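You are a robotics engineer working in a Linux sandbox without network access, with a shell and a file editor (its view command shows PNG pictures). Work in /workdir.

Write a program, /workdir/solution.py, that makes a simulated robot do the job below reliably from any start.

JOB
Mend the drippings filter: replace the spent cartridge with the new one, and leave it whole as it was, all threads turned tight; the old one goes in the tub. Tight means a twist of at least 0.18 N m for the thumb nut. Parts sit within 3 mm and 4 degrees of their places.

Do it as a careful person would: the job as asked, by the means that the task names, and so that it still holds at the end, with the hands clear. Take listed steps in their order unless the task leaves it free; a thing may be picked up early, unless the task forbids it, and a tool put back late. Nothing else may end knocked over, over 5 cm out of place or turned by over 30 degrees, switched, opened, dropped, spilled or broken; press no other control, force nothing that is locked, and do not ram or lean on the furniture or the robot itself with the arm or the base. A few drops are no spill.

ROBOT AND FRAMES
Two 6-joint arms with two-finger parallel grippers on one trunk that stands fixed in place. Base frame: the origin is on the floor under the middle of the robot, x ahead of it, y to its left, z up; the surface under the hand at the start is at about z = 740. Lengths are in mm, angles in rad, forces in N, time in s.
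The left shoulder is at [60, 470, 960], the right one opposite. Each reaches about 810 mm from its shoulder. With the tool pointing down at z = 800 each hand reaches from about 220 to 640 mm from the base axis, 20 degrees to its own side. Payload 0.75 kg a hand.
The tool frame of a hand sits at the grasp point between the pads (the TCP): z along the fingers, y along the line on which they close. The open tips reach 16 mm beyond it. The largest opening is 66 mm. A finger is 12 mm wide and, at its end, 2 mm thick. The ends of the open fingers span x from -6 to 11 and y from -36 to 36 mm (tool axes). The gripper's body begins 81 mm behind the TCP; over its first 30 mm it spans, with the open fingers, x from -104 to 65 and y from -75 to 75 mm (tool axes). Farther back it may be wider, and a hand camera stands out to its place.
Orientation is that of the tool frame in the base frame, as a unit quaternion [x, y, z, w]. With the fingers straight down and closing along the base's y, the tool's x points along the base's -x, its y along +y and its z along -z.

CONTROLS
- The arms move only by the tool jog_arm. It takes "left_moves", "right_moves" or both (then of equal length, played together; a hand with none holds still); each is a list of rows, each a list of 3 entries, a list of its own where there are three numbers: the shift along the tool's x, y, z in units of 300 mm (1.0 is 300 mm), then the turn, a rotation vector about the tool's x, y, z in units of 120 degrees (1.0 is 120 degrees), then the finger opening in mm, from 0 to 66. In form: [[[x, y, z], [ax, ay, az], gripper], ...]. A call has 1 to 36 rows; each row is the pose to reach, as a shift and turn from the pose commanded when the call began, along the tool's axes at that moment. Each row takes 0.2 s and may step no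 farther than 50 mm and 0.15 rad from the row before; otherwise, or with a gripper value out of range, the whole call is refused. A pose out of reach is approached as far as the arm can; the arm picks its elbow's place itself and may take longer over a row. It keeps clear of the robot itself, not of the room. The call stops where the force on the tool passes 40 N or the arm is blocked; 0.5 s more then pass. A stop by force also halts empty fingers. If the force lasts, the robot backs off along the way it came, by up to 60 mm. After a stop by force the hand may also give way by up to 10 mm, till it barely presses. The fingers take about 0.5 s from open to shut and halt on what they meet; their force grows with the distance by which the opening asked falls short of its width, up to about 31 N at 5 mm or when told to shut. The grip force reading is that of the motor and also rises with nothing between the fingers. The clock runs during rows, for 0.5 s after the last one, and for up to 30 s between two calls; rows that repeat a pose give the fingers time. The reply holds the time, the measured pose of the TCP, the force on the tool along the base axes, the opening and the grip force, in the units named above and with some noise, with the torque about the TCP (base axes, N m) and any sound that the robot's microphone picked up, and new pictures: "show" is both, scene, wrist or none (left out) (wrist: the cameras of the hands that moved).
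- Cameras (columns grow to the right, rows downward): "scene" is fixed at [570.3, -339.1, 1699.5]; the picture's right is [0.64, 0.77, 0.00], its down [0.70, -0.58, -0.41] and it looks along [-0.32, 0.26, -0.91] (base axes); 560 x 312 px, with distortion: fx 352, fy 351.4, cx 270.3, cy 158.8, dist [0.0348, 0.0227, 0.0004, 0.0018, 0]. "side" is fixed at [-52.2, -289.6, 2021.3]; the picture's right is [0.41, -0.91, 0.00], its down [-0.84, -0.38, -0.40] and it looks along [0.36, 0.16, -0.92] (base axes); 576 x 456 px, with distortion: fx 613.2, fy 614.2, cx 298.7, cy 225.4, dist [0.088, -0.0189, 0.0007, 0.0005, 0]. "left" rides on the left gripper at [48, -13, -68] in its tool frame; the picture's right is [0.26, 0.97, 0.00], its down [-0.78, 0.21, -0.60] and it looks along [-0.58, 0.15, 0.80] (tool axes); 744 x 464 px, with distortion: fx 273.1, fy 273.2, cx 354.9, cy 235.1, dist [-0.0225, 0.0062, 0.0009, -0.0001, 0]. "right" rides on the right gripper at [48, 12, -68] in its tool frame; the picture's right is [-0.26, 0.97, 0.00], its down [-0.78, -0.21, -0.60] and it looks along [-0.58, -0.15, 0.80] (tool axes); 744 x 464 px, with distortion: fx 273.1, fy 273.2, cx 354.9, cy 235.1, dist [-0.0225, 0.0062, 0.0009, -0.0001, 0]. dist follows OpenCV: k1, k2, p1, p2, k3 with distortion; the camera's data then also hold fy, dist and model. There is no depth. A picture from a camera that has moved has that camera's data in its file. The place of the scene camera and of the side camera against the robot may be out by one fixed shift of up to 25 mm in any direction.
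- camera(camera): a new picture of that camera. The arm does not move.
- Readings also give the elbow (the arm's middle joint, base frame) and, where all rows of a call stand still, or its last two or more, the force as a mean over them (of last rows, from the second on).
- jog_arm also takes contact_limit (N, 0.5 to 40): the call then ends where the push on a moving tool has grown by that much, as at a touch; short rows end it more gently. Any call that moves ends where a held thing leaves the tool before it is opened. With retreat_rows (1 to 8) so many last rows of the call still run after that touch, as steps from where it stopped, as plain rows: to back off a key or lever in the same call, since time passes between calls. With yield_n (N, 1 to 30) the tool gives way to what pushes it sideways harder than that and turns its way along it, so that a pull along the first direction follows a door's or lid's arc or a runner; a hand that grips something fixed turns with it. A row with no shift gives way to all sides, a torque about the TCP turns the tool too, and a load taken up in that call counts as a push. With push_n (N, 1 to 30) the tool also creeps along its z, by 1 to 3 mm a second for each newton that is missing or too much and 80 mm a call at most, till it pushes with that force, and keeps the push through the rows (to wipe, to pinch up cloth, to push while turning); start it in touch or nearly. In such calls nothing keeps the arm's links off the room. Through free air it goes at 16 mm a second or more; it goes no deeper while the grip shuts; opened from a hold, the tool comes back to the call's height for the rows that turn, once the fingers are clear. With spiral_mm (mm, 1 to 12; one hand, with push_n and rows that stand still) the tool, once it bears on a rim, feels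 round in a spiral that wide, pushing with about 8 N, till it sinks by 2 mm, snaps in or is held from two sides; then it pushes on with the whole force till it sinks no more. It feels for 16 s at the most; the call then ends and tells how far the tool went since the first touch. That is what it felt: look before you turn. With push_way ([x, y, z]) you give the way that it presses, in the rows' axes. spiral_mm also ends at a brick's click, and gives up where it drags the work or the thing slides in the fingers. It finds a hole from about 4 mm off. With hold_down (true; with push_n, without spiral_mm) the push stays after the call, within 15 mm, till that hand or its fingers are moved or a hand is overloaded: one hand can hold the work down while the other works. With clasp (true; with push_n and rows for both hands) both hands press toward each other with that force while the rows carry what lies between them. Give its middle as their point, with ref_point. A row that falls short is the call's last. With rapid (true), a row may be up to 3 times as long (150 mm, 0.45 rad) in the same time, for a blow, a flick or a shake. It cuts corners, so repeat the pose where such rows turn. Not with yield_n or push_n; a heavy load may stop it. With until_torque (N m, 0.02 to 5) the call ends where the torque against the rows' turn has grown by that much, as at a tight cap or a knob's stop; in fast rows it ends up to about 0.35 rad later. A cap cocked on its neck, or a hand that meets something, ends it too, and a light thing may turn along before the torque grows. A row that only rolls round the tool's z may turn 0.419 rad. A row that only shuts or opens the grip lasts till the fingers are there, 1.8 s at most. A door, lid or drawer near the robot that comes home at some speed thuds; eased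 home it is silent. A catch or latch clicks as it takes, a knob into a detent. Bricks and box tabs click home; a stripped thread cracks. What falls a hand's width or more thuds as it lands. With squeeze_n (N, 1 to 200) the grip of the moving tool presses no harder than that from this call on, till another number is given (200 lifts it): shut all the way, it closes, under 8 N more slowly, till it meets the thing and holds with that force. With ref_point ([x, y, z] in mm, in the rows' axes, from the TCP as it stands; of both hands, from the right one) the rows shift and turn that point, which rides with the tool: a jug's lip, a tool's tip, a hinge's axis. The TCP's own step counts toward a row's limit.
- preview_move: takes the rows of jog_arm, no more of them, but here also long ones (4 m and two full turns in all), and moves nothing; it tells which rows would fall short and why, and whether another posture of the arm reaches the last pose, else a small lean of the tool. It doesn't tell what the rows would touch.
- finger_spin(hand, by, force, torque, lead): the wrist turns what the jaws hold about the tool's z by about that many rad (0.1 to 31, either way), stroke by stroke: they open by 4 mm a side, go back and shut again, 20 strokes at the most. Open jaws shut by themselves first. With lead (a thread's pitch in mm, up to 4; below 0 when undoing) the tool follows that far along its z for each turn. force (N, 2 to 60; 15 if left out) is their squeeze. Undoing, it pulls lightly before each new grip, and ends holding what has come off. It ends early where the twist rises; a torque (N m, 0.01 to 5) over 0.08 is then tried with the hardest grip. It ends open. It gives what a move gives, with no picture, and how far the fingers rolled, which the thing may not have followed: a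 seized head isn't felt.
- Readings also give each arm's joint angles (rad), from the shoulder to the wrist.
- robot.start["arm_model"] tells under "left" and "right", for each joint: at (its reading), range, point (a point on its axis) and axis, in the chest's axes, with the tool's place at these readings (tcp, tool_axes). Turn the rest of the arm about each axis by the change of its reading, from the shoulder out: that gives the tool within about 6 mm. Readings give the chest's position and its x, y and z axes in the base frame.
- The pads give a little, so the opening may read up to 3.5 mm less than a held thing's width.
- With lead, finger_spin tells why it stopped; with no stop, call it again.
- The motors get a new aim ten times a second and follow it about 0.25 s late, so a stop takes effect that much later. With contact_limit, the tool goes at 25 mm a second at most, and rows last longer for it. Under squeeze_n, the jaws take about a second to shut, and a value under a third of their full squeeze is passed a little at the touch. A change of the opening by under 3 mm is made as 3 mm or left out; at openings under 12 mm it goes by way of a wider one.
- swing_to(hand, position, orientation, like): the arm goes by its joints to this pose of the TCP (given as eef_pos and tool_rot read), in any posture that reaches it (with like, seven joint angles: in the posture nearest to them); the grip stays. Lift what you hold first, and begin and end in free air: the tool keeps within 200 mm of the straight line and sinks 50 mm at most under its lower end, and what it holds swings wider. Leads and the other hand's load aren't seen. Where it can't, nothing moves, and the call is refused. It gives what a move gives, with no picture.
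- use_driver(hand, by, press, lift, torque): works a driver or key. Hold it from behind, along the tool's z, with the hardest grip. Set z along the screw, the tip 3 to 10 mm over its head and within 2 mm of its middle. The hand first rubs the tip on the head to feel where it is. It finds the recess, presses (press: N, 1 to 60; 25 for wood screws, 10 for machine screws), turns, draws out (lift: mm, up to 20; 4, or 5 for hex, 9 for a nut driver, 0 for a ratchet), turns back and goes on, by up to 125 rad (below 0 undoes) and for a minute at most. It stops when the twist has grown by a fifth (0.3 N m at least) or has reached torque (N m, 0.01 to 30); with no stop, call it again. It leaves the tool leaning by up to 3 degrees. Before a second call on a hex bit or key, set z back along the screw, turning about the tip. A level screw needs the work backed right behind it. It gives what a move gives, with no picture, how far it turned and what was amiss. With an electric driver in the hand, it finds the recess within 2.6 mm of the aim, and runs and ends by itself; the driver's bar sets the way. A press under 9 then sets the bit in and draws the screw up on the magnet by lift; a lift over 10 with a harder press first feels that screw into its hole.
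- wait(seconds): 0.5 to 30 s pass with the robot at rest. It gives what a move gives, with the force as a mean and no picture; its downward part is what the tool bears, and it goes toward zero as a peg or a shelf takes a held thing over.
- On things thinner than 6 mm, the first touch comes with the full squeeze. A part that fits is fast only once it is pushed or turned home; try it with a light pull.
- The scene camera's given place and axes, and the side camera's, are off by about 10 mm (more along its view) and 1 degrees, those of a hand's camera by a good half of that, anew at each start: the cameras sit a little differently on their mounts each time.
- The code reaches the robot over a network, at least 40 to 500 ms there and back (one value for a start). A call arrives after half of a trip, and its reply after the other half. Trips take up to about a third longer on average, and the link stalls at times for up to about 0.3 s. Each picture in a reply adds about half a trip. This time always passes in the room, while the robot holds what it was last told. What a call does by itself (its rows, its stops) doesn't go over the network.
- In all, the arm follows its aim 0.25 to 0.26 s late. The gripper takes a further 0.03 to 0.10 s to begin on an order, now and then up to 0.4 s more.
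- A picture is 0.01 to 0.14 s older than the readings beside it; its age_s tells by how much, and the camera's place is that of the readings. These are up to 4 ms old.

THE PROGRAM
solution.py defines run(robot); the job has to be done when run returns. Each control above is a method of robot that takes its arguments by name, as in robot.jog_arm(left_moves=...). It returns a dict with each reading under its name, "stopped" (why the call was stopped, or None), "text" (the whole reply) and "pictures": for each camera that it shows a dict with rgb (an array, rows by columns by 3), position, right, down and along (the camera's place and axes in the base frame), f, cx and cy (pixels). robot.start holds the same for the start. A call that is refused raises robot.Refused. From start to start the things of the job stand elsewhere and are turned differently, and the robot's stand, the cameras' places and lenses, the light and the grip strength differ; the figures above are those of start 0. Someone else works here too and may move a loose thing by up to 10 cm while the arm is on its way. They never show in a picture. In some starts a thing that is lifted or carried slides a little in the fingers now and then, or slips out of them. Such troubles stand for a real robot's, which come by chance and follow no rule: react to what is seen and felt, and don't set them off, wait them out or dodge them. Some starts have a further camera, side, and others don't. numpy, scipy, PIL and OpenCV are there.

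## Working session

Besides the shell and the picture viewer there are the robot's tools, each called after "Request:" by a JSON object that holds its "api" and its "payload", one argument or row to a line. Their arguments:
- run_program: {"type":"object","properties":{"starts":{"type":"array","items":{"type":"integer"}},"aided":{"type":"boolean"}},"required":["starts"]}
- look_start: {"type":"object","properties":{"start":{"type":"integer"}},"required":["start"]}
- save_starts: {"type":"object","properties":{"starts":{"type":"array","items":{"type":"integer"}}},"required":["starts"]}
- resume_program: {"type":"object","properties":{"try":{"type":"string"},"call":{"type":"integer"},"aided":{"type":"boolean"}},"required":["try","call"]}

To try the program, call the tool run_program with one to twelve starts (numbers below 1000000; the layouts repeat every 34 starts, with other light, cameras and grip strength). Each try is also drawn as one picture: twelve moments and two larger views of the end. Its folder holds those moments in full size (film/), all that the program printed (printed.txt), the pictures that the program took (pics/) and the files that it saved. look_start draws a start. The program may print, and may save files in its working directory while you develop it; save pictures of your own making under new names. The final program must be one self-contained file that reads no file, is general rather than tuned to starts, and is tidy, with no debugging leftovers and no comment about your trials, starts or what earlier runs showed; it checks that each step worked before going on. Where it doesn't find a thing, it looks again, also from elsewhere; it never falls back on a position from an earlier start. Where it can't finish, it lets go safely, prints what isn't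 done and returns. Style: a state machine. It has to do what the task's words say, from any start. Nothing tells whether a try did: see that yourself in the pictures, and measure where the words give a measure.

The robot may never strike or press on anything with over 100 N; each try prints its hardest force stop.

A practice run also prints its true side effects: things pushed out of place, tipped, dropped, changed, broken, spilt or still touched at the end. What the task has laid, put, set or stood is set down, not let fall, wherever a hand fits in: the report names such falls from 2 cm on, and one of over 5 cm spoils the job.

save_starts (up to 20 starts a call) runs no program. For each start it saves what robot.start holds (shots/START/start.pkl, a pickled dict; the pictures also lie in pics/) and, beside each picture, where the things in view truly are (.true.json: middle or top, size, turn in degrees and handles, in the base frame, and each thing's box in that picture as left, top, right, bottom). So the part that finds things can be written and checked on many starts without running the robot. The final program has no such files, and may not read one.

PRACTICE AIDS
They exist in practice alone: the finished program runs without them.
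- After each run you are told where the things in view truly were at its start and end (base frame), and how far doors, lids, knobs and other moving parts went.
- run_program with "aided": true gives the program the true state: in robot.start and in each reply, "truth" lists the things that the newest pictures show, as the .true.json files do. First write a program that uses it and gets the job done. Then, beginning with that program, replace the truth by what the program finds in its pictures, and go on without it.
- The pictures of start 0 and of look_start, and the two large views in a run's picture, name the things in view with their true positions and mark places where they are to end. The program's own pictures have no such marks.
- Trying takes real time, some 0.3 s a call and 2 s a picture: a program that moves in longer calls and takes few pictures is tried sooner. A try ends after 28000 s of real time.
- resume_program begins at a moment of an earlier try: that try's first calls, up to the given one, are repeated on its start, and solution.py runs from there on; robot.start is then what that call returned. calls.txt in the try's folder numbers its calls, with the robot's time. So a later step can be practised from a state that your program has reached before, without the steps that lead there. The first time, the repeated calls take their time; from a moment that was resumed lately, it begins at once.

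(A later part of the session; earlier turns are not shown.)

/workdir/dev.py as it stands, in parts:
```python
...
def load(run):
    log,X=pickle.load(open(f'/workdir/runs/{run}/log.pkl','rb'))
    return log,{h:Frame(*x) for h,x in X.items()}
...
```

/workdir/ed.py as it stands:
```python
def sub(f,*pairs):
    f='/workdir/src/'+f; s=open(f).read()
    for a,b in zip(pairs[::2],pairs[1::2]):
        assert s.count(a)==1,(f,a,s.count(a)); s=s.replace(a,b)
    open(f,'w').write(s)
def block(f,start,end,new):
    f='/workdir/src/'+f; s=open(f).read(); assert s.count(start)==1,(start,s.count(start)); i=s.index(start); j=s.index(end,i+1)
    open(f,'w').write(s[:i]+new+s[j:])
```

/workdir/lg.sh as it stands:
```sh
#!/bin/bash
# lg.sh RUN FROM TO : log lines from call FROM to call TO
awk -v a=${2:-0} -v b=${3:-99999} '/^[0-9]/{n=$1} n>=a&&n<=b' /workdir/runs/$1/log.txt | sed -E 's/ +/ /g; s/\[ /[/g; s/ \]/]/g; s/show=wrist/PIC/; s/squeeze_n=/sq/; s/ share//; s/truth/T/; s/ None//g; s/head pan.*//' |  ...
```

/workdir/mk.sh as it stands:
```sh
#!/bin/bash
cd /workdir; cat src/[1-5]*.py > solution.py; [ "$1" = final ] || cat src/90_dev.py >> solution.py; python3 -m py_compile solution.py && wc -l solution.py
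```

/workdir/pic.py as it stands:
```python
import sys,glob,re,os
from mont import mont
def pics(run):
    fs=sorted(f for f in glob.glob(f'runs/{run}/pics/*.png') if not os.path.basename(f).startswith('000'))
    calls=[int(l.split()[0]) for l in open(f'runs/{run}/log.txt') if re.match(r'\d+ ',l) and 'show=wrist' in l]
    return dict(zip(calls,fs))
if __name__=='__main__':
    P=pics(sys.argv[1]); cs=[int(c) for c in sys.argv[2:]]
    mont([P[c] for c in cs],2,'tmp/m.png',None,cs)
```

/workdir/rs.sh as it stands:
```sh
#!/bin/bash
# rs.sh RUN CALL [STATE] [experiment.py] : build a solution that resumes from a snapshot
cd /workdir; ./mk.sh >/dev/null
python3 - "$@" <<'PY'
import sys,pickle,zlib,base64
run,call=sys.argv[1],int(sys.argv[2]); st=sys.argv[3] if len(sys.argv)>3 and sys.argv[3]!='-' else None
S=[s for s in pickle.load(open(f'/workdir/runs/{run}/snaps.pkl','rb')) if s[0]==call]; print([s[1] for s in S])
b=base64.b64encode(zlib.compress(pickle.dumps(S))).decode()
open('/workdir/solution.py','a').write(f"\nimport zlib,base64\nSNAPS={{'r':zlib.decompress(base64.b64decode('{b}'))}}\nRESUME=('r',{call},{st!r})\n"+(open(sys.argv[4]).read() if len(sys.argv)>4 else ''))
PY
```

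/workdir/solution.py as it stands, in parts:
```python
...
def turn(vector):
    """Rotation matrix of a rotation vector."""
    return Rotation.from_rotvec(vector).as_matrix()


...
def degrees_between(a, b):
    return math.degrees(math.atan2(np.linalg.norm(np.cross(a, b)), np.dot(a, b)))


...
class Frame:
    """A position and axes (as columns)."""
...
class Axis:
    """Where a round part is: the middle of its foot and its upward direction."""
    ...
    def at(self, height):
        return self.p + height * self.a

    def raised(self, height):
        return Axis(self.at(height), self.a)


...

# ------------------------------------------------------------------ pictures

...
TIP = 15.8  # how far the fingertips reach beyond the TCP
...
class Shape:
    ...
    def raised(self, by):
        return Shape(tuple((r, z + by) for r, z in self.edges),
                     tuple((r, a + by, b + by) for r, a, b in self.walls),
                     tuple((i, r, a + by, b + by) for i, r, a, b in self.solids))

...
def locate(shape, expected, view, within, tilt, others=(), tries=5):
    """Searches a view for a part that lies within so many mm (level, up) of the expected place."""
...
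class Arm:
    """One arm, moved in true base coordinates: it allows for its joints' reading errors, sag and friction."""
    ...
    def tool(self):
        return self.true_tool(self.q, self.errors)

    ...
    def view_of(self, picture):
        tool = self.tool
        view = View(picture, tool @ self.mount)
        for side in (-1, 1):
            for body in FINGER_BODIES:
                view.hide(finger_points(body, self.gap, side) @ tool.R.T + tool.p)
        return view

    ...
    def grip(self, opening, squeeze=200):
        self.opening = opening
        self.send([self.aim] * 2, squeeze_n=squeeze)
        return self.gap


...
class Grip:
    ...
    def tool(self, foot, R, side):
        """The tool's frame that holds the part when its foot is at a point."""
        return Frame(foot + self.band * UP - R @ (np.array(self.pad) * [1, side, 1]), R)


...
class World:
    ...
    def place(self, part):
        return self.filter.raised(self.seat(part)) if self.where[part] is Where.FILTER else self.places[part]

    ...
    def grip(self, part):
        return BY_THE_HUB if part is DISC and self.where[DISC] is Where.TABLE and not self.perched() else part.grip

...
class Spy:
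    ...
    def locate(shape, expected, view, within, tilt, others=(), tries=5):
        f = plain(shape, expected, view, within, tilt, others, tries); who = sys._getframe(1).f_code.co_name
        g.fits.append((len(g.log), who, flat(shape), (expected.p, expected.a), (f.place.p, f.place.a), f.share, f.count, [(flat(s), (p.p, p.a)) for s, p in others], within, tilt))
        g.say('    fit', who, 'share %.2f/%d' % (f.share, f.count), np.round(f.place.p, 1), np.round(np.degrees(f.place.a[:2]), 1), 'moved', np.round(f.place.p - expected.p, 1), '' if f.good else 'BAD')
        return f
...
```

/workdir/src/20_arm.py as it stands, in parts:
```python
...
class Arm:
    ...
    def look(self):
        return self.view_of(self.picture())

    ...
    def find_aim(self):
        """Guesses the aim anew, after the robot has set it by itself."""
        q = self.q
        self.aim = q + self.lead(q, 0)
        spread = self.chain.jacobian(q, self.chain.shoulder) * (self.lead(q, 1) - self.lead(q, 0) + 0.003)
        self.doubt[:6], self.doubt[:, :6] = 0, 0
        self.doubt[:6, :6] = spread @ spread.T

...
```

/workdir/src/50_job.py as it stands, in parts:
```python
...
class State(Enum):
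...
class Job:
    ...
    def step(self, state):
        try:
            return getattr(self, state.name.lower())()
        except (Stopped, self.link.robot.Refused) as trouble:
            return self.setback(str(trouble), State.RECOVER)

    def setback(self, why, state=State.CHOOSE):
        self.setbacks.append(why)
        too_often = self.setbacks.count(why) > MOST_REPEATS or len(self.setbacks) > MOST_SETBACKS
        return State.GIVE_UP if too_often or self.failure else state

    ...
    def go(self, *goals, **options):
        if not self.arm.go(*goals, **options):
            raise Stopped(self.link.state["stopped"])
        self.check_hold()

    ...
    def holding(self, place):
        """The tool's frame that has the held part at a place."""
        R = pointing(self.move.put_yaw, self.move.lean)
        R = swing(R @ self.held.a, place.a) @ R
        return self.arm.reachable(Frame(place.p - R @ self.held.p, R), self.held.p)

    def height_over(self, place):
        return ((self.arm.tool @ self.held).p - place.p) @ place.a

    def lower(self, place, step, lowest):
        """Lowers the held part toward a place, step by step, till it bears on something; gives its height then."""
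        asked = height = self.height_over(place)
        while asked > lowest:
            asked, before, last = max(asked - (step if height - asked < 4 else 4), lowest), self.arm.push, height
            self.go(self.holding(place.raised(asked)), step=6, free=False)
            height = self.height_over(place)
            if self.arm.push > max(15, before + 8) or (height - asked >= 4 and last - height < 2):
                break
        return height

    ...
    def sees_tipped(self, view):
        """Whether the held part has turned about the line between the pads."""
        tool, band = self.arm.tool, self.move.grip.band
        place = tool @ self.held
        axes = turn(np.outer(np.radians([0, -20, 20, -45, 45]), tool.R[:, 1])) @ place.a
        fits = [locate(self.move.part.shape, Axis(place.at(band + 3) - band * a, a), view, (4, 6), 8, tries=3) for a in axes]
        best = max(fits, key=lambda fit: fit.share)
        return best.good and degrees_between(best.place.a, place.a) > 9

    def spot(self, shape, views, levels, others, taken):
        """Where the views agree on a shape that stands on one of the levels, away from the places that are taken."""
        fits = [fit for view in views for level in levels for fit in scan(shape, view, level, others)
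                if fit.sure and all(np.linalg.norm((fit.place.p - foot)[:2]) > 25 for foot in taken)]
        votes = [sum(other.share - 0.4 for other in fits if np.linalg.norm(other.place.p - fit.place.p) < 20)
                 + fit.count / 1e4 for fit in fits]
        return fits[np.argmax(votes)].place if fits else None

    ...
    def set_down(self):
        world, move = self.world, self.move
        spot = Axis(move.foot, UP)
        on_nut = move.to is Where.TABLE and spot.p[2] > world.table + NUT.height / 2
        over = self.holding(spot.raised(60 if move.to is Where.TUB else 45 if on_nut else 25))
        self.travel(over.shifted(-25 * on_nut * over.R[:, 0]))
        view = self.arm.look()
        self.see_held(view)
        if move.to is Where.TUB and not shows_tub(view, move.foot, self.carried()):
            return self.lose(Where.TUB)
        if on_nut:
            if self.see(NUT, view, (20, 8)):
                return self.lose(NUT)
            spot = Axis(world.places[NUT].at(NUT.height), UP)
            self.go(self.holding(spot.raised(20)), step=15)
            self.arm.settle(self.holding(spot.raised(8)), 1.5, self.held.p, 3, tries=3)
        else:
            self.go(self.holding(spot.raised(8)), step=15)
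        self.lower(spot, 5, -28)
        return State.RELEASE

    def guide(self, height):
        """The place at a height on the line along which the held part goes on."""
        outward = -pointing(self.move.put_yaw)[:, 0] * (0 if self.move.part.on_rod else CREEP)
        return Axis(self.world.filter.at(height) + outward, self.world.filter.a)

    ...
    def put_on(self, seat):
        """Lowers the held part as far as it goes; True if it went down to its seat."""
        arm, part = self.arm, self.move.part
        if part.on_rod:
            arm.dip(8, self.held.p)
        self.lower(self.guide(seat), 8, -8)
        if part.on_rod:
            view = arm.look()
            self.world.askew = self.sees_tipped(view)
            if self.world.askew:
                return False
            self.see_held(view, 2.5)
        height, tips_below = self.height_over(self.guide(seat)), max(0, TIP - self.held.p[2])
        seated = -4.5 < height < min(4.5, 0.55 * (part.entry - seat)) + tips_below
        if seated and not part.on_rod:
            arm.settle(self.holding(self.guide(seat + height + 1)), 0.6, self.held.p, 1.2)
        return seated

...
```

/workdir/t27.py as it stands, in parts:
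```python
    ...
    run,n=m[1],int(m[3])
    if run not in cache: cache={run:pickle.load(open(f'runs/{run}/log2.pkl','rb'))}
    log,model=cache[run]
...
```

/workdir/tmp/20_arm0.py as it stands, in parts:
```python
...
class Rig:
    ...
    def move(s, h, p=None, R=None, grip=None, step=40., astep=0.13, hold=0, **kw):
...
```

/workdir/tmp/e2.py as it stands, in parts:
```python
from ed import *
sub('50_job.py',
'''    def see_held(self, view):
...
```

```bash
cd /workdir; ./lg.sh 037_start39 0 70 150 | grep -v "T new"
```

```text
1 r 1 PIC t 519.6 [297.1 -66.4 884.7] [0. 0.4] F [0 -1 16] Tz 0.0 roll 0.00 gap 51.1 
 T drippings crock [305.0, -70.0, 816.0] -81.0 0
 T clamp disc [307.0, -67.0, 893.0] -63.0 47
 T hopper sleeve [318.0, 204.0, 795.0] -152.0 0
 T strainer basket [468.0, -103.0, 754.0] -143.0 0
 T filter lid [563.0, -379.0, 759.0] -130.0 0
 T spent cartridge [400.0, -280.0, 761.0] -110.0 0
 fit sees_tipped 0.19/252 [296. -72.9 877.6] [-3.4 1.6] moved [0.5 -3.6 -5.8] BAD
 fit sees_tipped 0.24/236 [295.6 -70. 873.5] [0.3 -17.4] moved [-0.2 -1.2 -10.] BAD
 fit sees_tipped 0.17/215 [295.8 -69.2 885.4] [8.9 16.6] moved [0.5 0.5 1.9] BAD
 fit sees_tipped 0.08/221 [297.4 -65.2 885.8] [-21.3 -36.2] moved [1.3 3.2 1.9] BAD
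 fit sees_tipped 0.73/160 [294.4 -70.7 889.1] [23.5 34.7] moved [-0.6 -0.5 5.2] 
2 r 4 t 522.1 [297.1 -66.8 913.4] [-0.2 -0.2] F [0 0 -8] Tz -0.01 roll -0.00 gap 51.1 
== CHOOSE rise 6.2
== SET_DOWN clamp disc rise 6.2
3 r 20 t 527.2 [329.9 -456.7 768.1] [-0.1 0.] F [3 1 6] Tz -0.03 roll -0.00 gap 51.1 
4 r 1 PIC t 528.1 [329.5 -456.9 767.6] [-0.1 0.] F [3 0 4] Tz -0.05 roll -0.00 gap 51.1 
 T clamp disc [339.0, -459.0, 776.0] -119.0 47
 T thumb nut [419.0, -459.0, 747.0] -31.0 0
 fit see_held 0.15/230 [329.4 -457.2 768.7] [0.6 0.5] moved [3.2 -0. 7.9] BAD
5 r 3 t 529.8 [330.7 -456.7 756.7] [0.2 -0.] F [-12 -4 27] Tz 0.33 roll -0.01 gap 51.1 
6 r 1 t 530.7 [330.8 -456.7 756.6] [0.3 -0.] F [-14 -5 32] Tz 0.33 roll -0.01 gap 51.1 
== RELEASE clamp disc rise 6.2
7 r 1 t 531.6 [330.7 -456.7 756.8] [0.3 0.] F [1 -2 8] Tz 0.28 roll -0.02 gap 51.1 
8 r 2 sq200 t 532.9 [331.1 -457.6 757.1] [0.4 0.] F [0 -1 4] Tz 0.18 roll -0.01 gap 65.7 
9 r 4 t 534.4 [331.4 -456.7 799.5] [0.1 -0.1] F [-2 0 -9] Tz -0.06 roll 0.01 gap 66.0 
10 r 1 PIC t 535.3 [331.7 -456.7 799.8] [0.2 -0.1] F [-1 0 -9] Tz -0.05 roll 0.01 gap 66.0 
 T clamp disc [334.0, -459.0, 746.0] -128.0 0
 fit see 0.70/200 [324.4 -457.4 740.] [0.7 -0.2] moved [-3.2 -0.4 -12.3] 
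== CHOOSE rise 6.2
== APPROACH clamp disc right 0 w22 yaw 3 60 FILTER [295. -70. 867.] rise 6.2
11 r 1 t 537.8 [327.7 -457. 801.6] [-0.7 0.1] F [9 1 -7] Tz 0.01 roll -0.00 gap 41.9 
12 r 1 PIC t 538.7 [327.5 -457. 801.6] [-0.7 0.1] F [9 1 -7] Tz 0.02 roll -0.00 gap 41.9 
 fit see 0.70/195 [324.5 -457.3 739.9] [0.8 -0.1] moved [0.1 0.1 -0.1] 
13 r 3 t 541.1 [325.8 -457.4 774.7] [-0.9 0.1] F [3 0 5] Tz 0.09 roll -0.01 gap 41.9 
14 r 1 PIC t 542.0 [325.5 -457.5 774.2] [-1. 0.1] F [1 1 4] Tz 0.05 roll -0.00 gap 41.9 
 fit see 0.72/208 [324.3 -457.3 740.1] [0.6 -0.3] moved [-0.2 -0. 0.3] 
== GRASP clamp disc rise 6.2
15 r 3 t 543.7 [326.7 -457.4 759.7] [-0.9 0.2] F [-8 0 7] Tz 0.07 roll -0.01 gap 41.9 
16 r 1 t 544.6 [328.3 -457.4 760.] [-0.4 0.2] F [2 0 2] Tz -0.01 roll -0.01 gap 41.9 
17 r 2 sq200 t 545.9 [328.6 -457.4 760.1] [-0.3 0.3] F [0 1 1] Tz 0.1 roll -0.01 gap 21.4 
18 r 4 t 547.5 [328.3 -457.5 784.2] [-0.5 0.3] F [-2 1 -10] Tz 0.07 roll -0.01 gap 21.4 
19 r 1 PIC t 548.3 [328.7 -457.9 784.8] [-0.4 0.3] F [-1 -1 -10] Tz 0.06 roll -0.01 gap 21.4 
 T clamp disc [336.0, -460.0, 771.0] -129.0 0
 fit see_held 0.62/188 [326.2 -458. 765.3] [0.4 -0.3] moved [1.9 -0.2 2.9] 
== MOUNT clamp disc rise 6.2
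20 r 20 t 553.7 [296.7 -68.8 927.8] [-0.4 -0.5] F [1 2 4] Tz 0.02 roll 0.00 gap 21.4 
21 r 1 PIC t 554.6 [296.7 -68.5 927.3] [-0.3 -0.5] F [1 2 4] Tz 0.01 roll 0.00 gap 21.4 
 T clamp disc [306.0, -71.0, 914.0] -72.0 0
 fit see_held 0.62/188 [295.6 -70.7 907.5] [0.3 0.6] moved [0.1 0.1 2.3] 
 fit see_filter 0.73/295 [294.6 -70.4 826.6] [0.4 0.3] moved [0.1 0. -0.5] 
22 r 3 t 556.9 [297.3 -66.9 914.1] [-0.3 -0.4] F [2 2 5] Tz -0.01 roll -0.00 gap 21.4 
23 r 1 t 557.8 [296.1 -69.1 913.8] [-0.7 -1.1] F [-3 -7 -4] Tz -0.01 roll 0.00 gap 21.4 
24 r 1 t 558.7 [297. -66.9 914.3] [-0.4 -0.5] F [1 2 0] Tz -0.03 roll 0.00 gap 21.4 
25 r 1 t 559.7 [296. -68.4 914.5] [-0.8 -0.8] F [-3 -6 -4] Tz 0.01 roll 0.00 gap 21.4 
26 r 1 t 560.6 [296.6 -67.8 914.6] [-0.6 -0.7] F [1 2 -1] Tz 0.02 roll 0.00 gap 21.4 
27 r 1 PIC t 561.5 [296.9 -67.4 914.7] [-0.5 -0.6] F [1 4 0] Tz -0.01 roll -0.00 gap 21.4 
 T clamp disc [306.0, -69.0, 901.0] -72.0 1
 fit see_held 0.62/188 [295.7 -69.7 895.] [0.4 0.8] moved [0. 0. 2.6] 
 fit see_filter 0.71/313 [294.7 -70.5 827.1] [0.3 0.3] moved [0.1 -0.1 0.6] 
28 r 1 t 563.1 [296.8 -67.5 908.2] [-0.8 -1.1] F [0 0 4] Tz 0.01 roll -0.00 gap 21.4 
29 r 3 t 564.4 [296.1 -68.6 899.9] [-0.4 -0.2] F [9 14 0] Tz 0.06 roll 0.00 gap 21.4 
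30 r 3 t 565.7 [296.5 -68.2 891.] [-0.3 -0.] F [0 3 5] Tz -0.01 roll -0.00 gap 21.4 
31 r 3 t 567.0 [296.7 -68.2 887.4] [-0.3 0.1] F [4 5 15] Tz 0.03 roll -0.00 gap 21.4 
32 r 3 t 568.3 [296.6 -68.1 887.3] [-0.1 0.3] F [2 1 20] Tz 0.05 roll -0.00 gap 21.4 
33 r 1 PIC t 569.2 [296.6 -68. 887.2] [-0.1 0.4] F [2 2 20] Tz 0.03 roll -0.00 gap 21.4 
 T clamp disc [306.0, -70.0, 874.0] -72.0 0
 fit sees_tipped 0.60/187 [295.5 -70.1 867.6] [0.1 0.5] moved [-0.1 -0.1 -2.9] 
 fit sees_tipped 0.45/193 [295.7 -69.8 870.] [-13.8 -13.7] moved [-1.2 -2.2 -1.] 
 fit sees_tipped 0.23/191 [293. -71.7 866.8] [11.9 14.] moved [-1.2 0.7 -4.1] BAD
 fit sees_tipped 0.17/155 [298.5 -64.9 878.3] [-20.8 -34.1] moved [0.1 0.2 5.5] BAD
 fit sees_tipped 0.17/191 [289.7 -73.3 872.2] [20.3 32.2] moved [-3. 1.6 -0.6] BAD
 fit see_held 0.60/187 [295.5 -70.1 867.5] [0.1 0.3] moved [-0. -0. -2.5] 
== RELEASE clamp disc rise 6.2
34 r 1 t 571.4 [296.5 -68. 887.5] [-0.1 0.4] F [-2 -6 -4] Tz -0.04 roll -0.00 gap 21.4 
35 r 2 sq200 t 572.6 [296.9 -67.3 887.6] [0. 0.5] F [5 6 1] Tz 0.04 roll -0.00 gap 41.5 
36 r 4 t 574.2 [296.1 -67.7 930.2] [0.1 0.8] F [-1 0 -8] Tz 0.0 roll -0.00 gap 41.5 
37 r 1 PIC t 575.0 [296.2 -67.6 930.7] [0.1 0.8] F [0 1 -6] Tz 0.0 roll -0.00 gap 41.5 
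 fit see_filter 0.70/343 [294.4 -70.5 826.8] [0.1 -0.1] moved [-0.2 -0. -0.4] 
 fit see 0.45/194 [295.1 -70.3 867.4] [0.7 0.1] moved [0.5 0.3 0.6] 
== CHOOSE rise 6.2
== APPROACH thumb nut right 0 w27 yaw 2 60 FILTER [295. -71. 879.] rise 6.2
38 r 17 t 580.5 [409. -457.7 796.9] [0.3 0.] F [-8 0 3] Tz 0.1 roll -0.01 gap 47.4 
39 r 1 PIC t 581.4 [409.3 -457.8 796.8] [0.3 0.1] F [-6 0 3] Tz 0.07 roll -0.01 gap 47.4 
 fit see 0.73/97 [409.7 -456.3 739.3] [0.5 -0.4] moved [2.5 0. 0.] 
40 r 3 t 583.5 [413.4 -456.8 771.4] [-0.2 0.3] F [-9 -1 5] Tz 0.09 roll -0.02 gap 47.4 
41 r 1 PIC t 584.4 [413.8 -456.6 771.3] [-0.2 0.3] F [-7 -1 5] Tz 0.04 roll -0.02 gap 47.4 
 fit see 0.69/115 [409.9 -456.4 739.5] [0.5 -0.6] moved [0.1 -0.1 0.2] 
== GRASP thumb nut rise 6.2
42 r 3 t 586.1 [415.5 -456.3 757.2] [0.1 0.4] F [-5 -1 6] Tz 0.11 roll -0.02 gap 47.4 
43 r 1 t 587.0 [413.7 -455.9 757.4] [-0.4 0.5] F [-3 0 -1] Tz 0.09 roll -0.02 gap 47.4 
44 r 1 t 587.9 [413.7 -455.8 757.4] [-0.4 0.5] F [-2 1 -2] Tz 0.06 roll -0.02 gap 47.4 
45 r 1 t 588.8 [412.7 -456.2 757.5] [-0.7 0.4] F [-1 -1 -2] Tz -0.05 roll -0.00 gap 47.4 
46 r 2 sq200 t 590.1 [412.6 -456.1 757.5] [-0.8 0.4] F [1 0 0] Tz 0.02 roll -0.00 gap 27.3 
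47 r 4 t 591.6 [412.8 -456.4 782.3] [-0.9 0.3] F [-2 0 -9] Tz -0.07 roll 0.00 gap 27.3 
48 r 1 PIC t 592.5 [413.3 -456.4 782.9] [-0.8 0.3] F [0 -1 -8] Tz -0.05 roll 0.00 gap 27.3 
 T thumb nut [420.0, -459.0, 773.0] -31.0 0
 fit see_held 0.78/87 [410.4 -456.6 765.5] [1.1 -0.4] moved [-0.2 0.1 3.2] 
== MOUNT thumb nut rise 6.2
49 r 18 t 597.4 [294.4 -68.1 925.] [0.2 0.2] F [0 0 4] Tz -0.03 roll 0.01 gap 27.3 
50 r 1 PIC t 598.3 [294.4 -68.1 924.8] [0.2 0.2] F [0 0 4] Tz -0.04 roll 0.01 gap 27.3 
 T thumb nut [304.0, -70.0, 915.0] 27.0 1
 fit see_held 0.79/87 [293.3 -70.4 907.3] [0.2 0.1] moved [0. 0.1 2.4] 
 fit see_filter 0.76/317 [294.4 -70.8 826.8] [-0. -0.3] moved [-0. -0.3 0.] 
51 r 3 t 600.6 [295. -67.1 913.] [0.3 0.6] F [1 3 5] Tz 0.04 roll 0.00 gap 27.3 
52 r 1 t 601.7 [295.1 -68.6 912.4] [0.4 0.1] F [-1 -4 -2] Tz 0.0 roll 0.01 gap 27.3 
53 r 1 t 602.6 [295.3 -68.6 912.6] [0.4 0.1] F [-2 -2 -1] Tz -0.03 roll 0.01 gap 27.3 
54 r 1 PIC t 603.5 [295.4 -68.2 912.7] [0.5 0.2] F [-2 -2 -1] Tz -0.02 roll 0.00 gap 27.3 
 T thumb nut [305.0, -70.0, 903.0] 27.0 1
 fit see_held 0.79/87 [294.4 -70.5 895.3] [0.1 0.2] moved [-0.1 -0. 2.5] 
 fit see_filter 0.72/332 [294.4 -70.6 826.9] [0.2 0.2] moved [0. 0.2 0.1] 
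55 r 1 t 604.9 [295.9 -67.6 913.2] [0.6 0.4] F [-2 -3 -1] Tz -0.01 roll -0.00 gap 27.3 
56 r 1 PIC t 605.7 [296. -67.5 913.4] [0.6 0.4] F [-2 -3 0] Tz 0.01 roll -0.00 gap 27.3 
 T thumb nut [305.0, -69.0, 904.0] 28.0 1
 fit see_held 0.78/86 [295. -69.7 895.9] [-0.1 -0.] moved [0. 0. 2.5] 
 fit see_filter 0.72/324 [294.7 -70.6 827.1] [0.1 -0.1] moved [0.2 0.1 0.2] 
57 r 1 t 607.1 [296. -67.4 907.8] [0.3 0.] F [-6 -10 3] Tz 0.0 roll -0.00 gap 27.3 
58 r 3 t 608.4 [295.9 -68.2 902.6] [0.2 0.2] F [2 4 17] Tz 0.11 roll -0.00 gap 27.3 
59 r 1 PIC t 609.3 [295.9 -68.2 902.8] [0.3 0.3] F [3 4 16] Tz 0.09 roll -0.00 gap 27.3 
 T thumb nut [305.0, -70.0, 893.0] 27.0 0
 fit sees_tipped 0.72/86 [294.3 -70.9 885.8] [1.2 1.1] moved [-0.5 -0.5 -2.5] 
 fit sees_tipped 0.52/87 [296.8 -68.8 885.5] [-18.1 -13.5] moved [0.3 -1.4 -3.4] 
 fit sees_tipped 0.33/98 [296.6 -69.1 883.2] [9.3 10.9] moved [3.5 4.3 -5.7] BAD
 fit sees_tipped 0.52/86 [297.7 -64.8 888.3] [-23.4 -32.6] moved [-0.7 -0.4 -2.9] 
 fit sees_tipped 0.32/88 [292.2 -72.9 896.2] [21.4 34.7] moved [1. 3.6 5.] BAD
 fit see_held 0.72/86 [294.5 -70.8 885.7] [0.9 0.8] moved [-0.3 -0.3 -2.1] 
== RELEASE thumb nut rise 6.2
60 r 1 t 611.1 [295.8 -68.1 902.9] [0.3 0.2] F [-2 -4 -4] Tz 0.07 roll 0.01 gap 27.3 
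61 r 2 sq200 t 612.4 [295.7 -67.3 903.6] [0.3 0.4] F [-5 -8 -4] Tz 0.05 roll 0.01 gap 48.4 
62 r 4 t 613.9 [295.6 -66.5 946.7] [0.4 0.6] F [0 -1 -7] Tz 0.0 roll 0.01 gap 48.4 
63 r 1 PIC t 614.8 [295.6 -66.3 947.3] [0.4 0.6] F [1 -1 -6] Tz 0.01 roll 0.01 gap 48.4 
 fit see_filter 0.74/333 [294.4 -70.5 826.4] [0.1 -0.1] moved [-0.3 0. -0.7] 
 fit see 0.81/95 [294.4 -70.3 884.6] [0.6 0.3] moved [-0. 0.4 -0.1] 
== CHOOSE rise 6.1
== APPROACH thumb nut right 0 w27 yaw 60 60 FILTER [294. -71. 878.] rise 6.1
64 r 1 t 616.7 [294.6 -68.7 945.4] [0.1 0.1] F [1 2 4] Tz -0.01 roll 0.01 gap 48.4 
65 r 1 PIC t 617.5 [294.9 -69.1 944.6] [0. 0.1] F [0 1 3] Tz 0.01 roll 0.01 gap 48.4 
 fit see_filter 0.72/329 [294.6 -70.5 826.4] [0.2 -0.2] moved [0.2 0.1 -0.] 
 fit see 0.84/96 [294.6 -70.3 884.6] [0.6 0.5] moved [-0.2 0.4 0.1] 
66 r 3 t 619.8 [296.8 -67. 919.2] [-0.2 -0.3] F [2 3 4] Tz 0.02 roll 0.00 gap 48.4 
67 r 1 PIC t 620.7 [296.7 -67.3 918.6] [-0.2 -0.3] F [1 3 5] Tz 0.02 roll 0.00 gap 48.4 
 fit see_filter 0.72/337 [294.6 -70.7 826.9] [0.1 -0.] moved [0.1 -0.2 0.4] 
 fit see 0.74/113 [294.5 -70.7 885.3] [0.6 0.5] moved [-0.2 0. 0.3] 
== cpu 16.36
```

```bash
cd /workdir; cat > tmp/e3.py <<'E'
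from ed import *
sub('50_job.py',
'''            self.go(self.holding(spot.raised(8)), step=15)
''','''            self.go(self.holding(spot.raised(8 + self.tips_below())), step=15)
''',
'''        height, tips_below = self.height_over(self.guide(seat)), max(0, TIP - self.held.p[2])
        seated = -4.5 < height < min(4.5, 0.55 * (part.entry - seat)) + tips_below
''','''        height = self.height_over(self.guide(seat))
        seated = -4.5 < height < min(4.5, 0.55 * (part.entry - seat)) + self.tips_below()
''',
'''    def lower(self, place, step, lowest):
''','''    def tips_below(self):
        """How far the fingertips reach below the held part's foot."""
        return max(0, TIP - self.held.p[2])

    def lower(self, place, step, lowest):
''')
E
PYTHONPATH=. python3 tmp/e3.py; ./mk.sh; cat > t28.py <<'E'
import sys,pickle,re,numpy as np,cv2
import solution as S
from pic import pics
np.set_printoptions(suppress=True,precision=2,linewidth=200)
class L: pass
def view_at(run,log,model,n,P):
    name,h,r,arms=log[n-1]
    link=L(); link.state=dict(r,arm_model=model)
    a=S.Arm(link,h); a.errors=arms[h][0]; a.mount=S.Frame(arms[h][1],arms[h][2])
    return a,a.view_of(dict(r['pictures'][h],rgb=cv2.imread(P[n])[...,::-1].copy()))
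if __name__=='__main__':
  for run in sys.argv[1:]:
    run=run.replace('runs/','')
    log,model=pickle.load(open(f'runs/{run}/log2.pkl','rb')); P=pics(run); F=pickle.load(open(f'runs/{run}/fits.pkl','rb'))
    last={}
    for n,who,shape,exp,got,share,*_ in F:
        if who!='see_held': continue
        part=[p for p in (S.NEW,S.DISC,S.NUT) if p.shape.edges==shape[0]]
        if part and got[0][2]>885 and got[0][2]<900: last[part[0]]=(n,got)
    for part,(n,got) in last.items():
        a,view=view_at(run,log,model,n,P); tool=a.tool; place=S.Axis(*got); band=part.grip.band
        axes=S.turn(np.outer(np.radians([0,-20,20,-45,45]),tool.R[:,1]))@place.a
        fits=[S.locate(part.shape,S.Axis(place.at(band+3)-band*x,x),view,(4,6),8,tries=3) for x in axes]
        T=[t for t in log[n-1][2].get('truth',[]) if t['name']==part.name]
        b=max(fits,key=lambda f:f.share); tilted=max([f.share for f in fits if S.degrees_between(f.place.a,place.a)>9]+[0]); level=max([f.share for f in fits if S.degrees_between(f.place.a,place.a)<=9]+[0])
        print(run,part.name,n,'true tilt',T and T[0].get('tilt'),'level %.2f tilted %.2f'%(level,tilted),'best tilt %.0f'%S.degrees_between(b.place.a,place.a),'<<<' if tilted>level-0.08 else '')
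E
OMP_NUM_THREADS=1 bash -c 'ls -d runs/03[146]_* | xargs -P 6 -n 3 python3 t28.py' > tmp/t28.txt; grep -c . tmp/t28.txt; grep "<<<" tmp/t28.txt; awk '{print $2,$3,$9-$11}' tmp/t28.txt | sort -k3 -g | head -12
```

```text
1944 solution.py
86
034_start32 thumb nut 315 true tilt 21 level 0.42 tilted 0.70 best tilt 19 <<<
thumb nut -0.28
thumb nut 0.11
thumb nut 0.14
thumb nut 0.14
thumb nut 0.15
clamp disc 0.16
thumb nut 0.16
thumb nut 0.17
thumb nut 0.17
thumb nut 0.17
clamp disc 0.18
clamp disc 0.19
```

```bash
cd /workdir; ./lg.sh 034_start32 288 299 120 | grep -E "^==|^[0-9]" | cut -c1-60; cat > x5.py <<'E'
def EXPERIMENT(J, g):
    J.arm.find_aim()
    t = J.sees_tipped(J.arm.look()); print('tipped', t)
    J.world.askew = t
    J.go(J.holding(J.guide(82)), step=12); J.redo = J.move.part
    s = J.setback('x')
    while s not in (State.DONE, State.TIGHTEN): s = J.step(s)
E
python3 - <<'E'
import pickle
print([(s[0],s[1]) for s in pickle.load(open('/workdir/runs/034_start32/snaps.pkl','rb')) if 285<s[0]<320])
E
```

```text
288 l 3 t 602.1 [416.3 374.7 773.] [-0. 0.] F [-8 1 5] Tz -0
289 l 1 PIC t 603.3 [416.7 374.7 772.7] [0.1 0.] F [-6 1 4] 
== GRASP thumb nut rise 6.2
290 l 3 t 605.3 [414.8 375.6 757.8] [-0.2 -0.4] F [2 -2 6] T
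291 l 2 sq200 t 606.9 [415.3 377.6 757.8] [-0.2 -0.5] F [0 2
292 l 4 t 608.7 [416.2 377.5 783.2] [-0.5 -0.5] F [-2 0 -8] 
293 l 1 PIC t 609.9 [416.5 377.7 783.7] [-0.5 -0.4] F [-1 0 
== MOUNT thumb nut rise 6.2
294 l 19 t 615.3 [431.5 60.5 929.] [-0.2 -1.3] F [2 -3 4] Tz
295 l 1 PIC t 616.5 [431.3 60.5 928.1] [-0.2 -1.3] F [3 -2 4
296 l 3 t 619.1 [429.5 59. 911.5] [-0.4 -0.4] F [-5 6 1] Tz 
297 l 1 t 620.2 [429.5 58.4 911.5] [-0.4 -0.6] F [0 -1 -1] T
298 l 1 t 621.3 [429.7 58.5 912.7] [-0.4 -0.5] F [5 -5 -5] T
299 l 1 t 622.7 [430.1 58.7 912.6] [-0.2 -0.5] F [-3 4 -4] T
[(289, 'GRASP'), (293, 'MOUNT'), (317, 'RELEASE')]
```

```bash
cd /workdir; ./rs.sh 034_start32 293 - x5.py
```

```text
['MOUNT']
```

Request:
{"api": "resume_program", "payload": {
  "try": "034_start32",
  "call": 302,
  "aided": true
}}

```text
start 32: the program ran to its end; ended at 703 s after 44 calls; force stops 0; side effects: none; picture: runs/038_start32/film.png
truly, at the start (base frame, mm): drippings crock middle [432.0, 55.0, 816.0], turned -114.0 degrees; new cartridge middle [459.0, -177.0, 757.0], turned -158.0 degrees; hopper sleeve middle [432.0, 55.0, 875.0], turned -114.0 degrees; strainer basket middle [432.0, 55.0, 918.0], turned -114.0 degrees; filter lid middle [432.0, 55.0, 945.0], turned -114.0 degrees; scrap top [318.0, -360.0, 744.0], turned -122.0 degrees; kit label middle [397.0, 600.0, 815.0], turned -90.0 degrees; label feeder middle [423.0, 600.0, 777.0], turned -90.0 degrees; green box right inner wall middle [354.0, 758.0, 741.0], turned to 0.0 degrees (shut 90.0, open 0.0); green box right wall top middle [354.0, 793.0, 741.0], turned to 0.0 degrees (shut 90.0, open 0.0); tub middle [318.0, -360.0, 760.0], turned -122.0 degrees; green box right outer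 wall middle [354.0, 829.0, 741.0], turned to 0.0 degrees (shut 90.0, open 0.0); green box right front ear middle [256.0, 835.0, 741.0], turned to -0.0 degrees (shut 90.0, open 0.0); green box right back ear middle [452.0, 835.0, 741.0], turned to 0.0 degrees (shut 90.0, open 0.0); green box right lid wing middle [552.0, 849.0, 741.0], turned to 0.0 degrees (shut 90.0, open 0.0); green box middle [354.0, 970.0, 741.0], turned -90.0 degrees
truly, at the end (base frame, mm): drippings crock middle [431.0, 56.0, 816.0], turned -114.0 degrees; red seal disc middle [431.0, 56.0, 831.0], turned -114.0 degrees; new cartridge middle [431.0, 56.0, 851.0], turned 160.0 degrees; clamp disc middle [431.0, 56.0, 874.0], turned -113.0 degrees; hopper sleeve middle [351.0, 213.0, 795.0], turned -167.0 degrees; strainer basket middle [313.0, -77.0, 754.0], turned -116.0 degrees; filter lid middle [515.0, 252.0, 759.0], turned -92.0 degrees; thumb nut middle [431.0, 56.0, 893.0], turned -5.0 degrees; spent cartridge middle [322.0, -356.0, 761.0], turned 135.0 degrees; scrap top [321.0, -359.0, 744.0], turned -122.0 degrees; drippings filter leaflet middle [710.0, -17.0, 873.0], turned -73.0 degrees; tub middle [321.0, -359.0, 760.0], turned -122.0 degrees
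truly, parts that move: green box right inner wall turns from 90 (shut) to 0 (open) degrees: 0 at the start, 0 to 0 on the way, 0 at the end; green box right wall top turns from 90 (shut) to 0 (open) degrees: 0 at the start, 0 to 0 on the way, 0 at the end; green box right outer wall turns from 90 (shut) to 0 (open) degrees: 0 at the start, 0 to 0 on the way, 0 at the end; green box right front ear turns from 90 (shut) to 0 (open) degrees: -0 at the start, -0 to -0 on the way, -0 at the end; green box right back ear turns from 90 (shut) to 0 (open) degrees: 0 at the start, 0 to 0 on the way, 0 at the end; green box right lid wing turns from 90 (shut) to 0 (open) degrees: 0 at the start, 0 to 0 on the way, 0 at the end
tipped True
```

```bash
cd /workdir; ./lg.sh 038_start32 0 70 140 | grep -v -E "T (new|hopp|stra|filter|spent|clamp|drip)"
```

```text
1 l 1 PIC t 628.3 [432.6 56.7 905.3] [0.1 -1.2] F [6 -7 15] Tz -0.01 roll -0.05 gap 26.6 
 T thumb nut [434.0, 52.0, 898.0] -3.0 21
 fit sees_tipped 0.32/98 [428.9 59.1 888.1] [3.9 -1.5] moved [-1.4 -0.1 -3.5] BAD
 fit sees_tipped 0.32/112 [427.2 61.3 894.1] [-8. 8.4] moved [-5.4 4.7 1.9] BAD
 fit sees_tipped 0.67/96 [428.9 61. 890.7] [14. -15.7] moved [0.9 -0.6 -1.5] 
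 fit sees_tipped 0.27/100 [433.1 53.8 891.1] [-26.4 26.5] moved [-2. -0.1 -3.4] BAD
 fit sees_tipped 0.27/113 [431.7 64. 896.7] [22.8 -31.1] moved [6.1 -0.3 2.1] BAD
2 l 3 t 630.9 [427.6 62.3 905.5] [-1.3 0.2] F [1 -1 -8] Tz 0.01 roll -0.05 gap 26.6 
== CHOOSE rise 6.2
== SET_DOWN thumb nut rise 6.2
3 l 21 t 636.6 [399.1 384.5 773.1] [-1.1 1.8] F [2 -1 4] Tz 0.1 roll -0.01 gap 26.6 
4 l 1 PIC t 637.7 [398.9 384.6 772.9] [-1.1 1.8] F [1 -1 4] Tz 0.1 roll -0.01 gap 26.6 
 T thumb nut [406.0, 379.0, 765.0] 31.0 26
 fit see_held 0.27/98 [396.3 385.1 752.9] [2.5 -2.2] moved [1.2 -1.1 -1.] BAD
5 l 3 t 639.8 [410.7 376.1 765.2] [0.8 -0.6] F [-6 0 5] Tz 0.0 roll -0.06 gap 26.6 
6 l 1 t 640.9 [411.4 375.6 760.6] [0.8 -0.5] F [-7 2 4] Tz 0.13 roll -0.06 gap 26.6 
7 l 1 t 642.0 [412.3 375.3 757.6] [1.3 -0.5] F [4 -1 16] Tz 0.1 roll -0.05 gap 26.6 
== RELEASE thumb nut rise 6.2
8 l 1 t 643.2 [412. 375.4 758.] [1.2 -0.5] F [-2 -2 0] Tz 0.02 roll -0.06 gap 26.6 
9 l 2 sq200 t 644.8 [411.6 376.2 758.4] [1. -0.4] F [-2 0 -1] Tz 0.05 roll -0.06 gap 47.7 
10 l 4 t 646.5 [411.3 376.5 800.5] [0.5 -0.3] F [0 0 -7] Tz -0.01 roll -0.07 gap 47.7 
11 l 1 PIC t 647.8 [411.7 376.7 801.1] [0.5 -0.4] F [0 -1 -7] Tz -0.04 roll -0.07 gap 47.7 
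 T thumb nut [413.0, 371.0, 747.0] 27.0 0
 fit see 0.62/102 [403.2 378.3 740.6] [0. 0.2] moved [-6. 2.1 -0.3] 
== CHOOSE rise 6.2
== APPROACH thumb nut left 0 w27 yaw -15 -48 FILTER [428. 63. 881.] rise 6.2
12 l 1 t 649.9 [405.7 378.4 800.2] [-0.1 -0.2] F [9 -1 -6] Tz 0.04 roll -0.06 gap 47.7 
13 l 1 PIC t 651.2 [405.1 378.6 800.4] [-0.1 -0.2] F [9 -3 -6] Tz 0.0 roll -0.06 gap 47.7 
 fit see 0.64/102 [403.3 377.8 740.] [0.3 0.1] moved [0. -0.4 -0.6] 
14 l 3 t 653.4 [406.3 377.5 773.5] [-0.5 -0.3] F [-8 2 3] Tz -0.04 roll -0.06 gap 47.7 
15 l 1 PIC t 654.5 [406.8 377.5 773.3] [-0.4 -0.4] F [-7 2 4] Tz -0.02 roll -0.06 gap 47.7 
 fit see 0.58/126 [403.3 377.9 739.9] [0.4 0.5] moved [-0. 0.1 -0.] 
== GRASP thumb nut rise 6.2
16 l 3 t 656.6 [405.1 377. 758.1] [-0.6 -0.3] F [1 0 5] Tz 0.07 roll -0.06 gap 47.7 
17 l 1 t 657.8 [406.2 377.4 758.1] [-0.3 -0.1] F [2 -1 -2] Tz 0.05 roll -0.05 gap 47.7 
18 l 2 sq200 t 659.2 [407.1 378.5 758.2] [-0.2 -0.4] F [0 0 0] Tz 0.03 roll -0.06 gap 26.8 
19 l 4 t 661.0 [407.5 380.5 784.2] [-0.2 -0.2] F [1 0 -7] Tz 0.06 roll -0.05 gap 26.8 
20 l 1 PIC t 662.1 [407.9 380.4 784.4] [-0.2 -0.2] F [1 -1 -8] Tz 0.03 roll -0.05 gap 26.8 
 T thumb nut [415.0, 375.0, 774.0] 28.0 0
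 fit see_held 0.53/102 [404.5 381.3 767.] [1.3 0.3] moved [0.4 1.4 3.3] 
== MOUNT thumb nut rise 6.2
21 l 20 t 667.9 [431. 62.6 927.3] [0.1 -0.7] F [0 0 3] Tz 0.04 roll -0.05 gap 26.8 
22 l 1 PIC t 669.0 [430.9 62.5 927.] [0.1 -0.7] F [-3 4 2] Tz 0.04 roll -0.05 gap 26.8 
 T thumb nut [433.0, 58.0, 917.0] -5.0 1
 fit see_held 0.51/103 [428.6 65.3 909.9] [1.3 -0.2] moved [-0.1 0.3 2.8] 
 fit see_filter 0.67/218 [426.2 63. 827.7] [0. -0.5] moved [-0.9 0.5 -1.5] 
23 l 3 t 671.6 [428.4 58.7 913.5] [1.2 -0.7] F [14 -17 -1] Tz 0.0 roll -0.04 gap 26.8 
24 l 1 t 672.9 [427.8 59. 913.9] [1.2 -0.7] F [-6 6 -3] Tz 0.01 roll -0.04 gap 26.8 
25 l 1 t 674.1 [428.7 59.8 914.9] [1.5 -0.4] F [-1 2 -2] Tz -0.02 roll -0.04 gap 26.8 
26 l 1 t 675.2 [428. 59.2 914.7] [1.3 -0.6] F [-4 4 1] Tz 0.04 roll -0.04 gap 26.8 
27 l 1 t 676.3 [428.7 59.2 912.2] [1.4 -0.5] F [-5 7 2] Tz 0.0 roll -0.04 gap 26.8 
28 l 1 PIC t 677.5 [428.9 59.1 912.1] [1.4 -0.5] F [-5 6 2] Tz 0.0 roll -0.04 gap 26.8 
 T thumb nut [431.0, 55.0, 902.0] -6.0 2
 fit see_held 0.50/103 [426.8 62. 895.1] [0.5 -0.5] moved [-0.1 0.1 2.6] 
 fit see_filter 0.65/211 [426.1 63.3 827.6] [-0. -0.1] moved [-0.1 0.3 -0.1] 
29 l 1 t 679.4 [428.1 60.1 910.3] [1.2 -0.2] F [4 -6 -2] Tz 0.02 roll -0.05 gap 26.8 
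30 l 1 t 680.5 [428.1 60. 916.3] [1.5 -0.5] F [12 -15 1] Tz -0.04 roll -0.05 gap 26.8 
31 l 1 t 681.7 [428.7 60.2 914.7] [1.5 -0.4] F [-5 8 1] Tz -0.01 roll -0.05 gap 26.8 
32 l 1 t 682.9 [429.1 59.9 911.4] [1.4 -0.1] F [-5 6 2] Tz -0.03 roll -0.00 gap 26.8 
33 l 1 PIC t 684.1 [429.1 60. 911.2] [1.4 -0.1] F [-4 4 2] Tz -0.04 roll -0.00 gap 26.8 
 T thumb nut [432.0, 56.0, 901.0] -4.0 2
 fit see_held 0.50/101 [426.8 63. 894.4] [0.3 -1.8] moved [-0.1 0.1 2.7] 
 fit see_filter 0.66/211 [426.3 63.1 827.8] [-0.3 0.] moved [0.2 -0.2 0.2] 
34 l 1 t 685.9 [428.6 60.4 903.7] [0.8 0.4] F [-9 12 -2] Tz -0.03 roll -0.00 gap 26.8 
35 l 3 t 687.4 [428.6 60.5 903.8] [2.2 -1.9] F [9 -12 5] Tz 0.09 roll -0.04 gap 26.8 
36 l 1 PIC t 688.6 [428.5 60.6 903.9] [2.1 -1.9] F [8 -11 4] Tz 0.05 roll -0.04 gap 26.8 
 T thumb nut [431.0, 56.0, 893.0] -5.0 0
 fit sees_tipped 0.56/101 [426.1 63.5 887.1] [2. -2.2] moved [-0.4 0.4 -2.9] 
 fit sees_tipped 0.48/104 [428.9 62. 885.9] [-15.5 5.2] moved [0.2 1.5 -4.7] 
 fit sees_tipped 0.31/107 [428.3 62.3 884.2] [8.7 -7.4] moved [4.2 -3.4 -6.4] BAD
 fit sees_tipped 0.49/104 [431.3 57.8 888.9] [-28.9 26.] moved [0.2 -0.1 -4.1] 
 fit sees_tipped 0.27/98 [422.3 65.4 899.9] [27.6 -32.9] moved [0.6 -3. 7.] BAD
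 fit see_held 0.54/100 [426.6 63.1 886.6] [0.7 -0.9] moved [0.1 0. -2.9] 
== RELEASE thumb nut rise 6.2
37 l 1 t 690.8 [428.5 60.5 903.8] [2.2 -2.] F [7 -9 3] Tz 0.01 roll -0.04 gap 26.8 
38 l 2 sq200 t 692.4 [428.4 60.5 904.4] [2.2 -2.] F [-5 5 -4] Tz -0.03 roll -0.05 gap 47.7 
39 l 4 t 694.2 [429. 59.4 950.2] [2.6 -2.4] F [-2 1 -5] Tz -0.01 roll -0.05 gap 47.7 
40 l 1 PIC t 695.3 [429.1 59.1 952.1] [2.6 -2.5] F [1 -1 -4] Tz -0.05 roll -0.05 gap 47.7 
 fit see_filter 0.61/259 [426. 63.4 827.5] [-0.7 0.] moved [-0.3 0.3 -0.3] 
 fit see 0.71/100 [426.5 63. 885.1] [-0.3 -0.3] moved [1.3 -0.4 -0.6] 
== CHOOSE rise 5.6
== APPROACH thumb nut left 0 w27 yaw -48 -48 FILTER [425. 63. 879.] rise 5.6
41 l 3 t 697.8 [426.9 62. 945.4] [0.8 -0.1] F [-12 17 -4] Tz -0.03 roll -0.04 gap 47.7 
42 l 1 PIC t 698.9 [427. 61.9 945.2] [0.8 -0.] F [-11 15 -4] Tz -0.04 roll -0.04 gap 47.7 
 fit see_filter 0.65/296 [426.1 63.3 827.6] [-0.5 -0.] moved [0.1 -0.1 0.2] 
 fit see 0.74/102 [426.5 62.9 885.] [0.1 -0.3] moved [0.9 -0.4 -0.2] 
43 l 3 t 701.4 [428.8 61.1 918.6] [-0. 0.1] F [1 -3 3] Tz 0.02 roll -0.05 gap 47.7 
44 l 1 PIC t 702.5 [428.9 61.4 917.6] [-0.1 0.2] F [-2 2 3] Tz 0.05 roll -0.05 gap 47.7 
 fit see_filter 0.60/281 [426.4 63.2 827.5] [-0.3 0.1] moved [0.3 -0. -0.1] 
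 fit see 0.62/126 [426.7 62.8 885.5] [0.5 -0.5] moved [0.6 -0.5 0.6] 
== cpu 9.38
```

```bash
cd /workdir; cat > tmp/e4.py <<'E'
from ed import *
sub('50_job.py',
'''        best = max(fits, key=lambda fit: fit.share)
        return best.good and degrees_between(best.place.a, place.a) > 9
''','''        level = [fit.share for fit in fits if degrees_between(fit.place.a, place.a) < 9]
        return any(fit.good and fit.share > max(level, default=0) + 0.1 for fit in fits)
''')
E
PYTHONPATH=. python3 tmp/e4.py; ./mk.sh
```

```text
1944 solution.py
```

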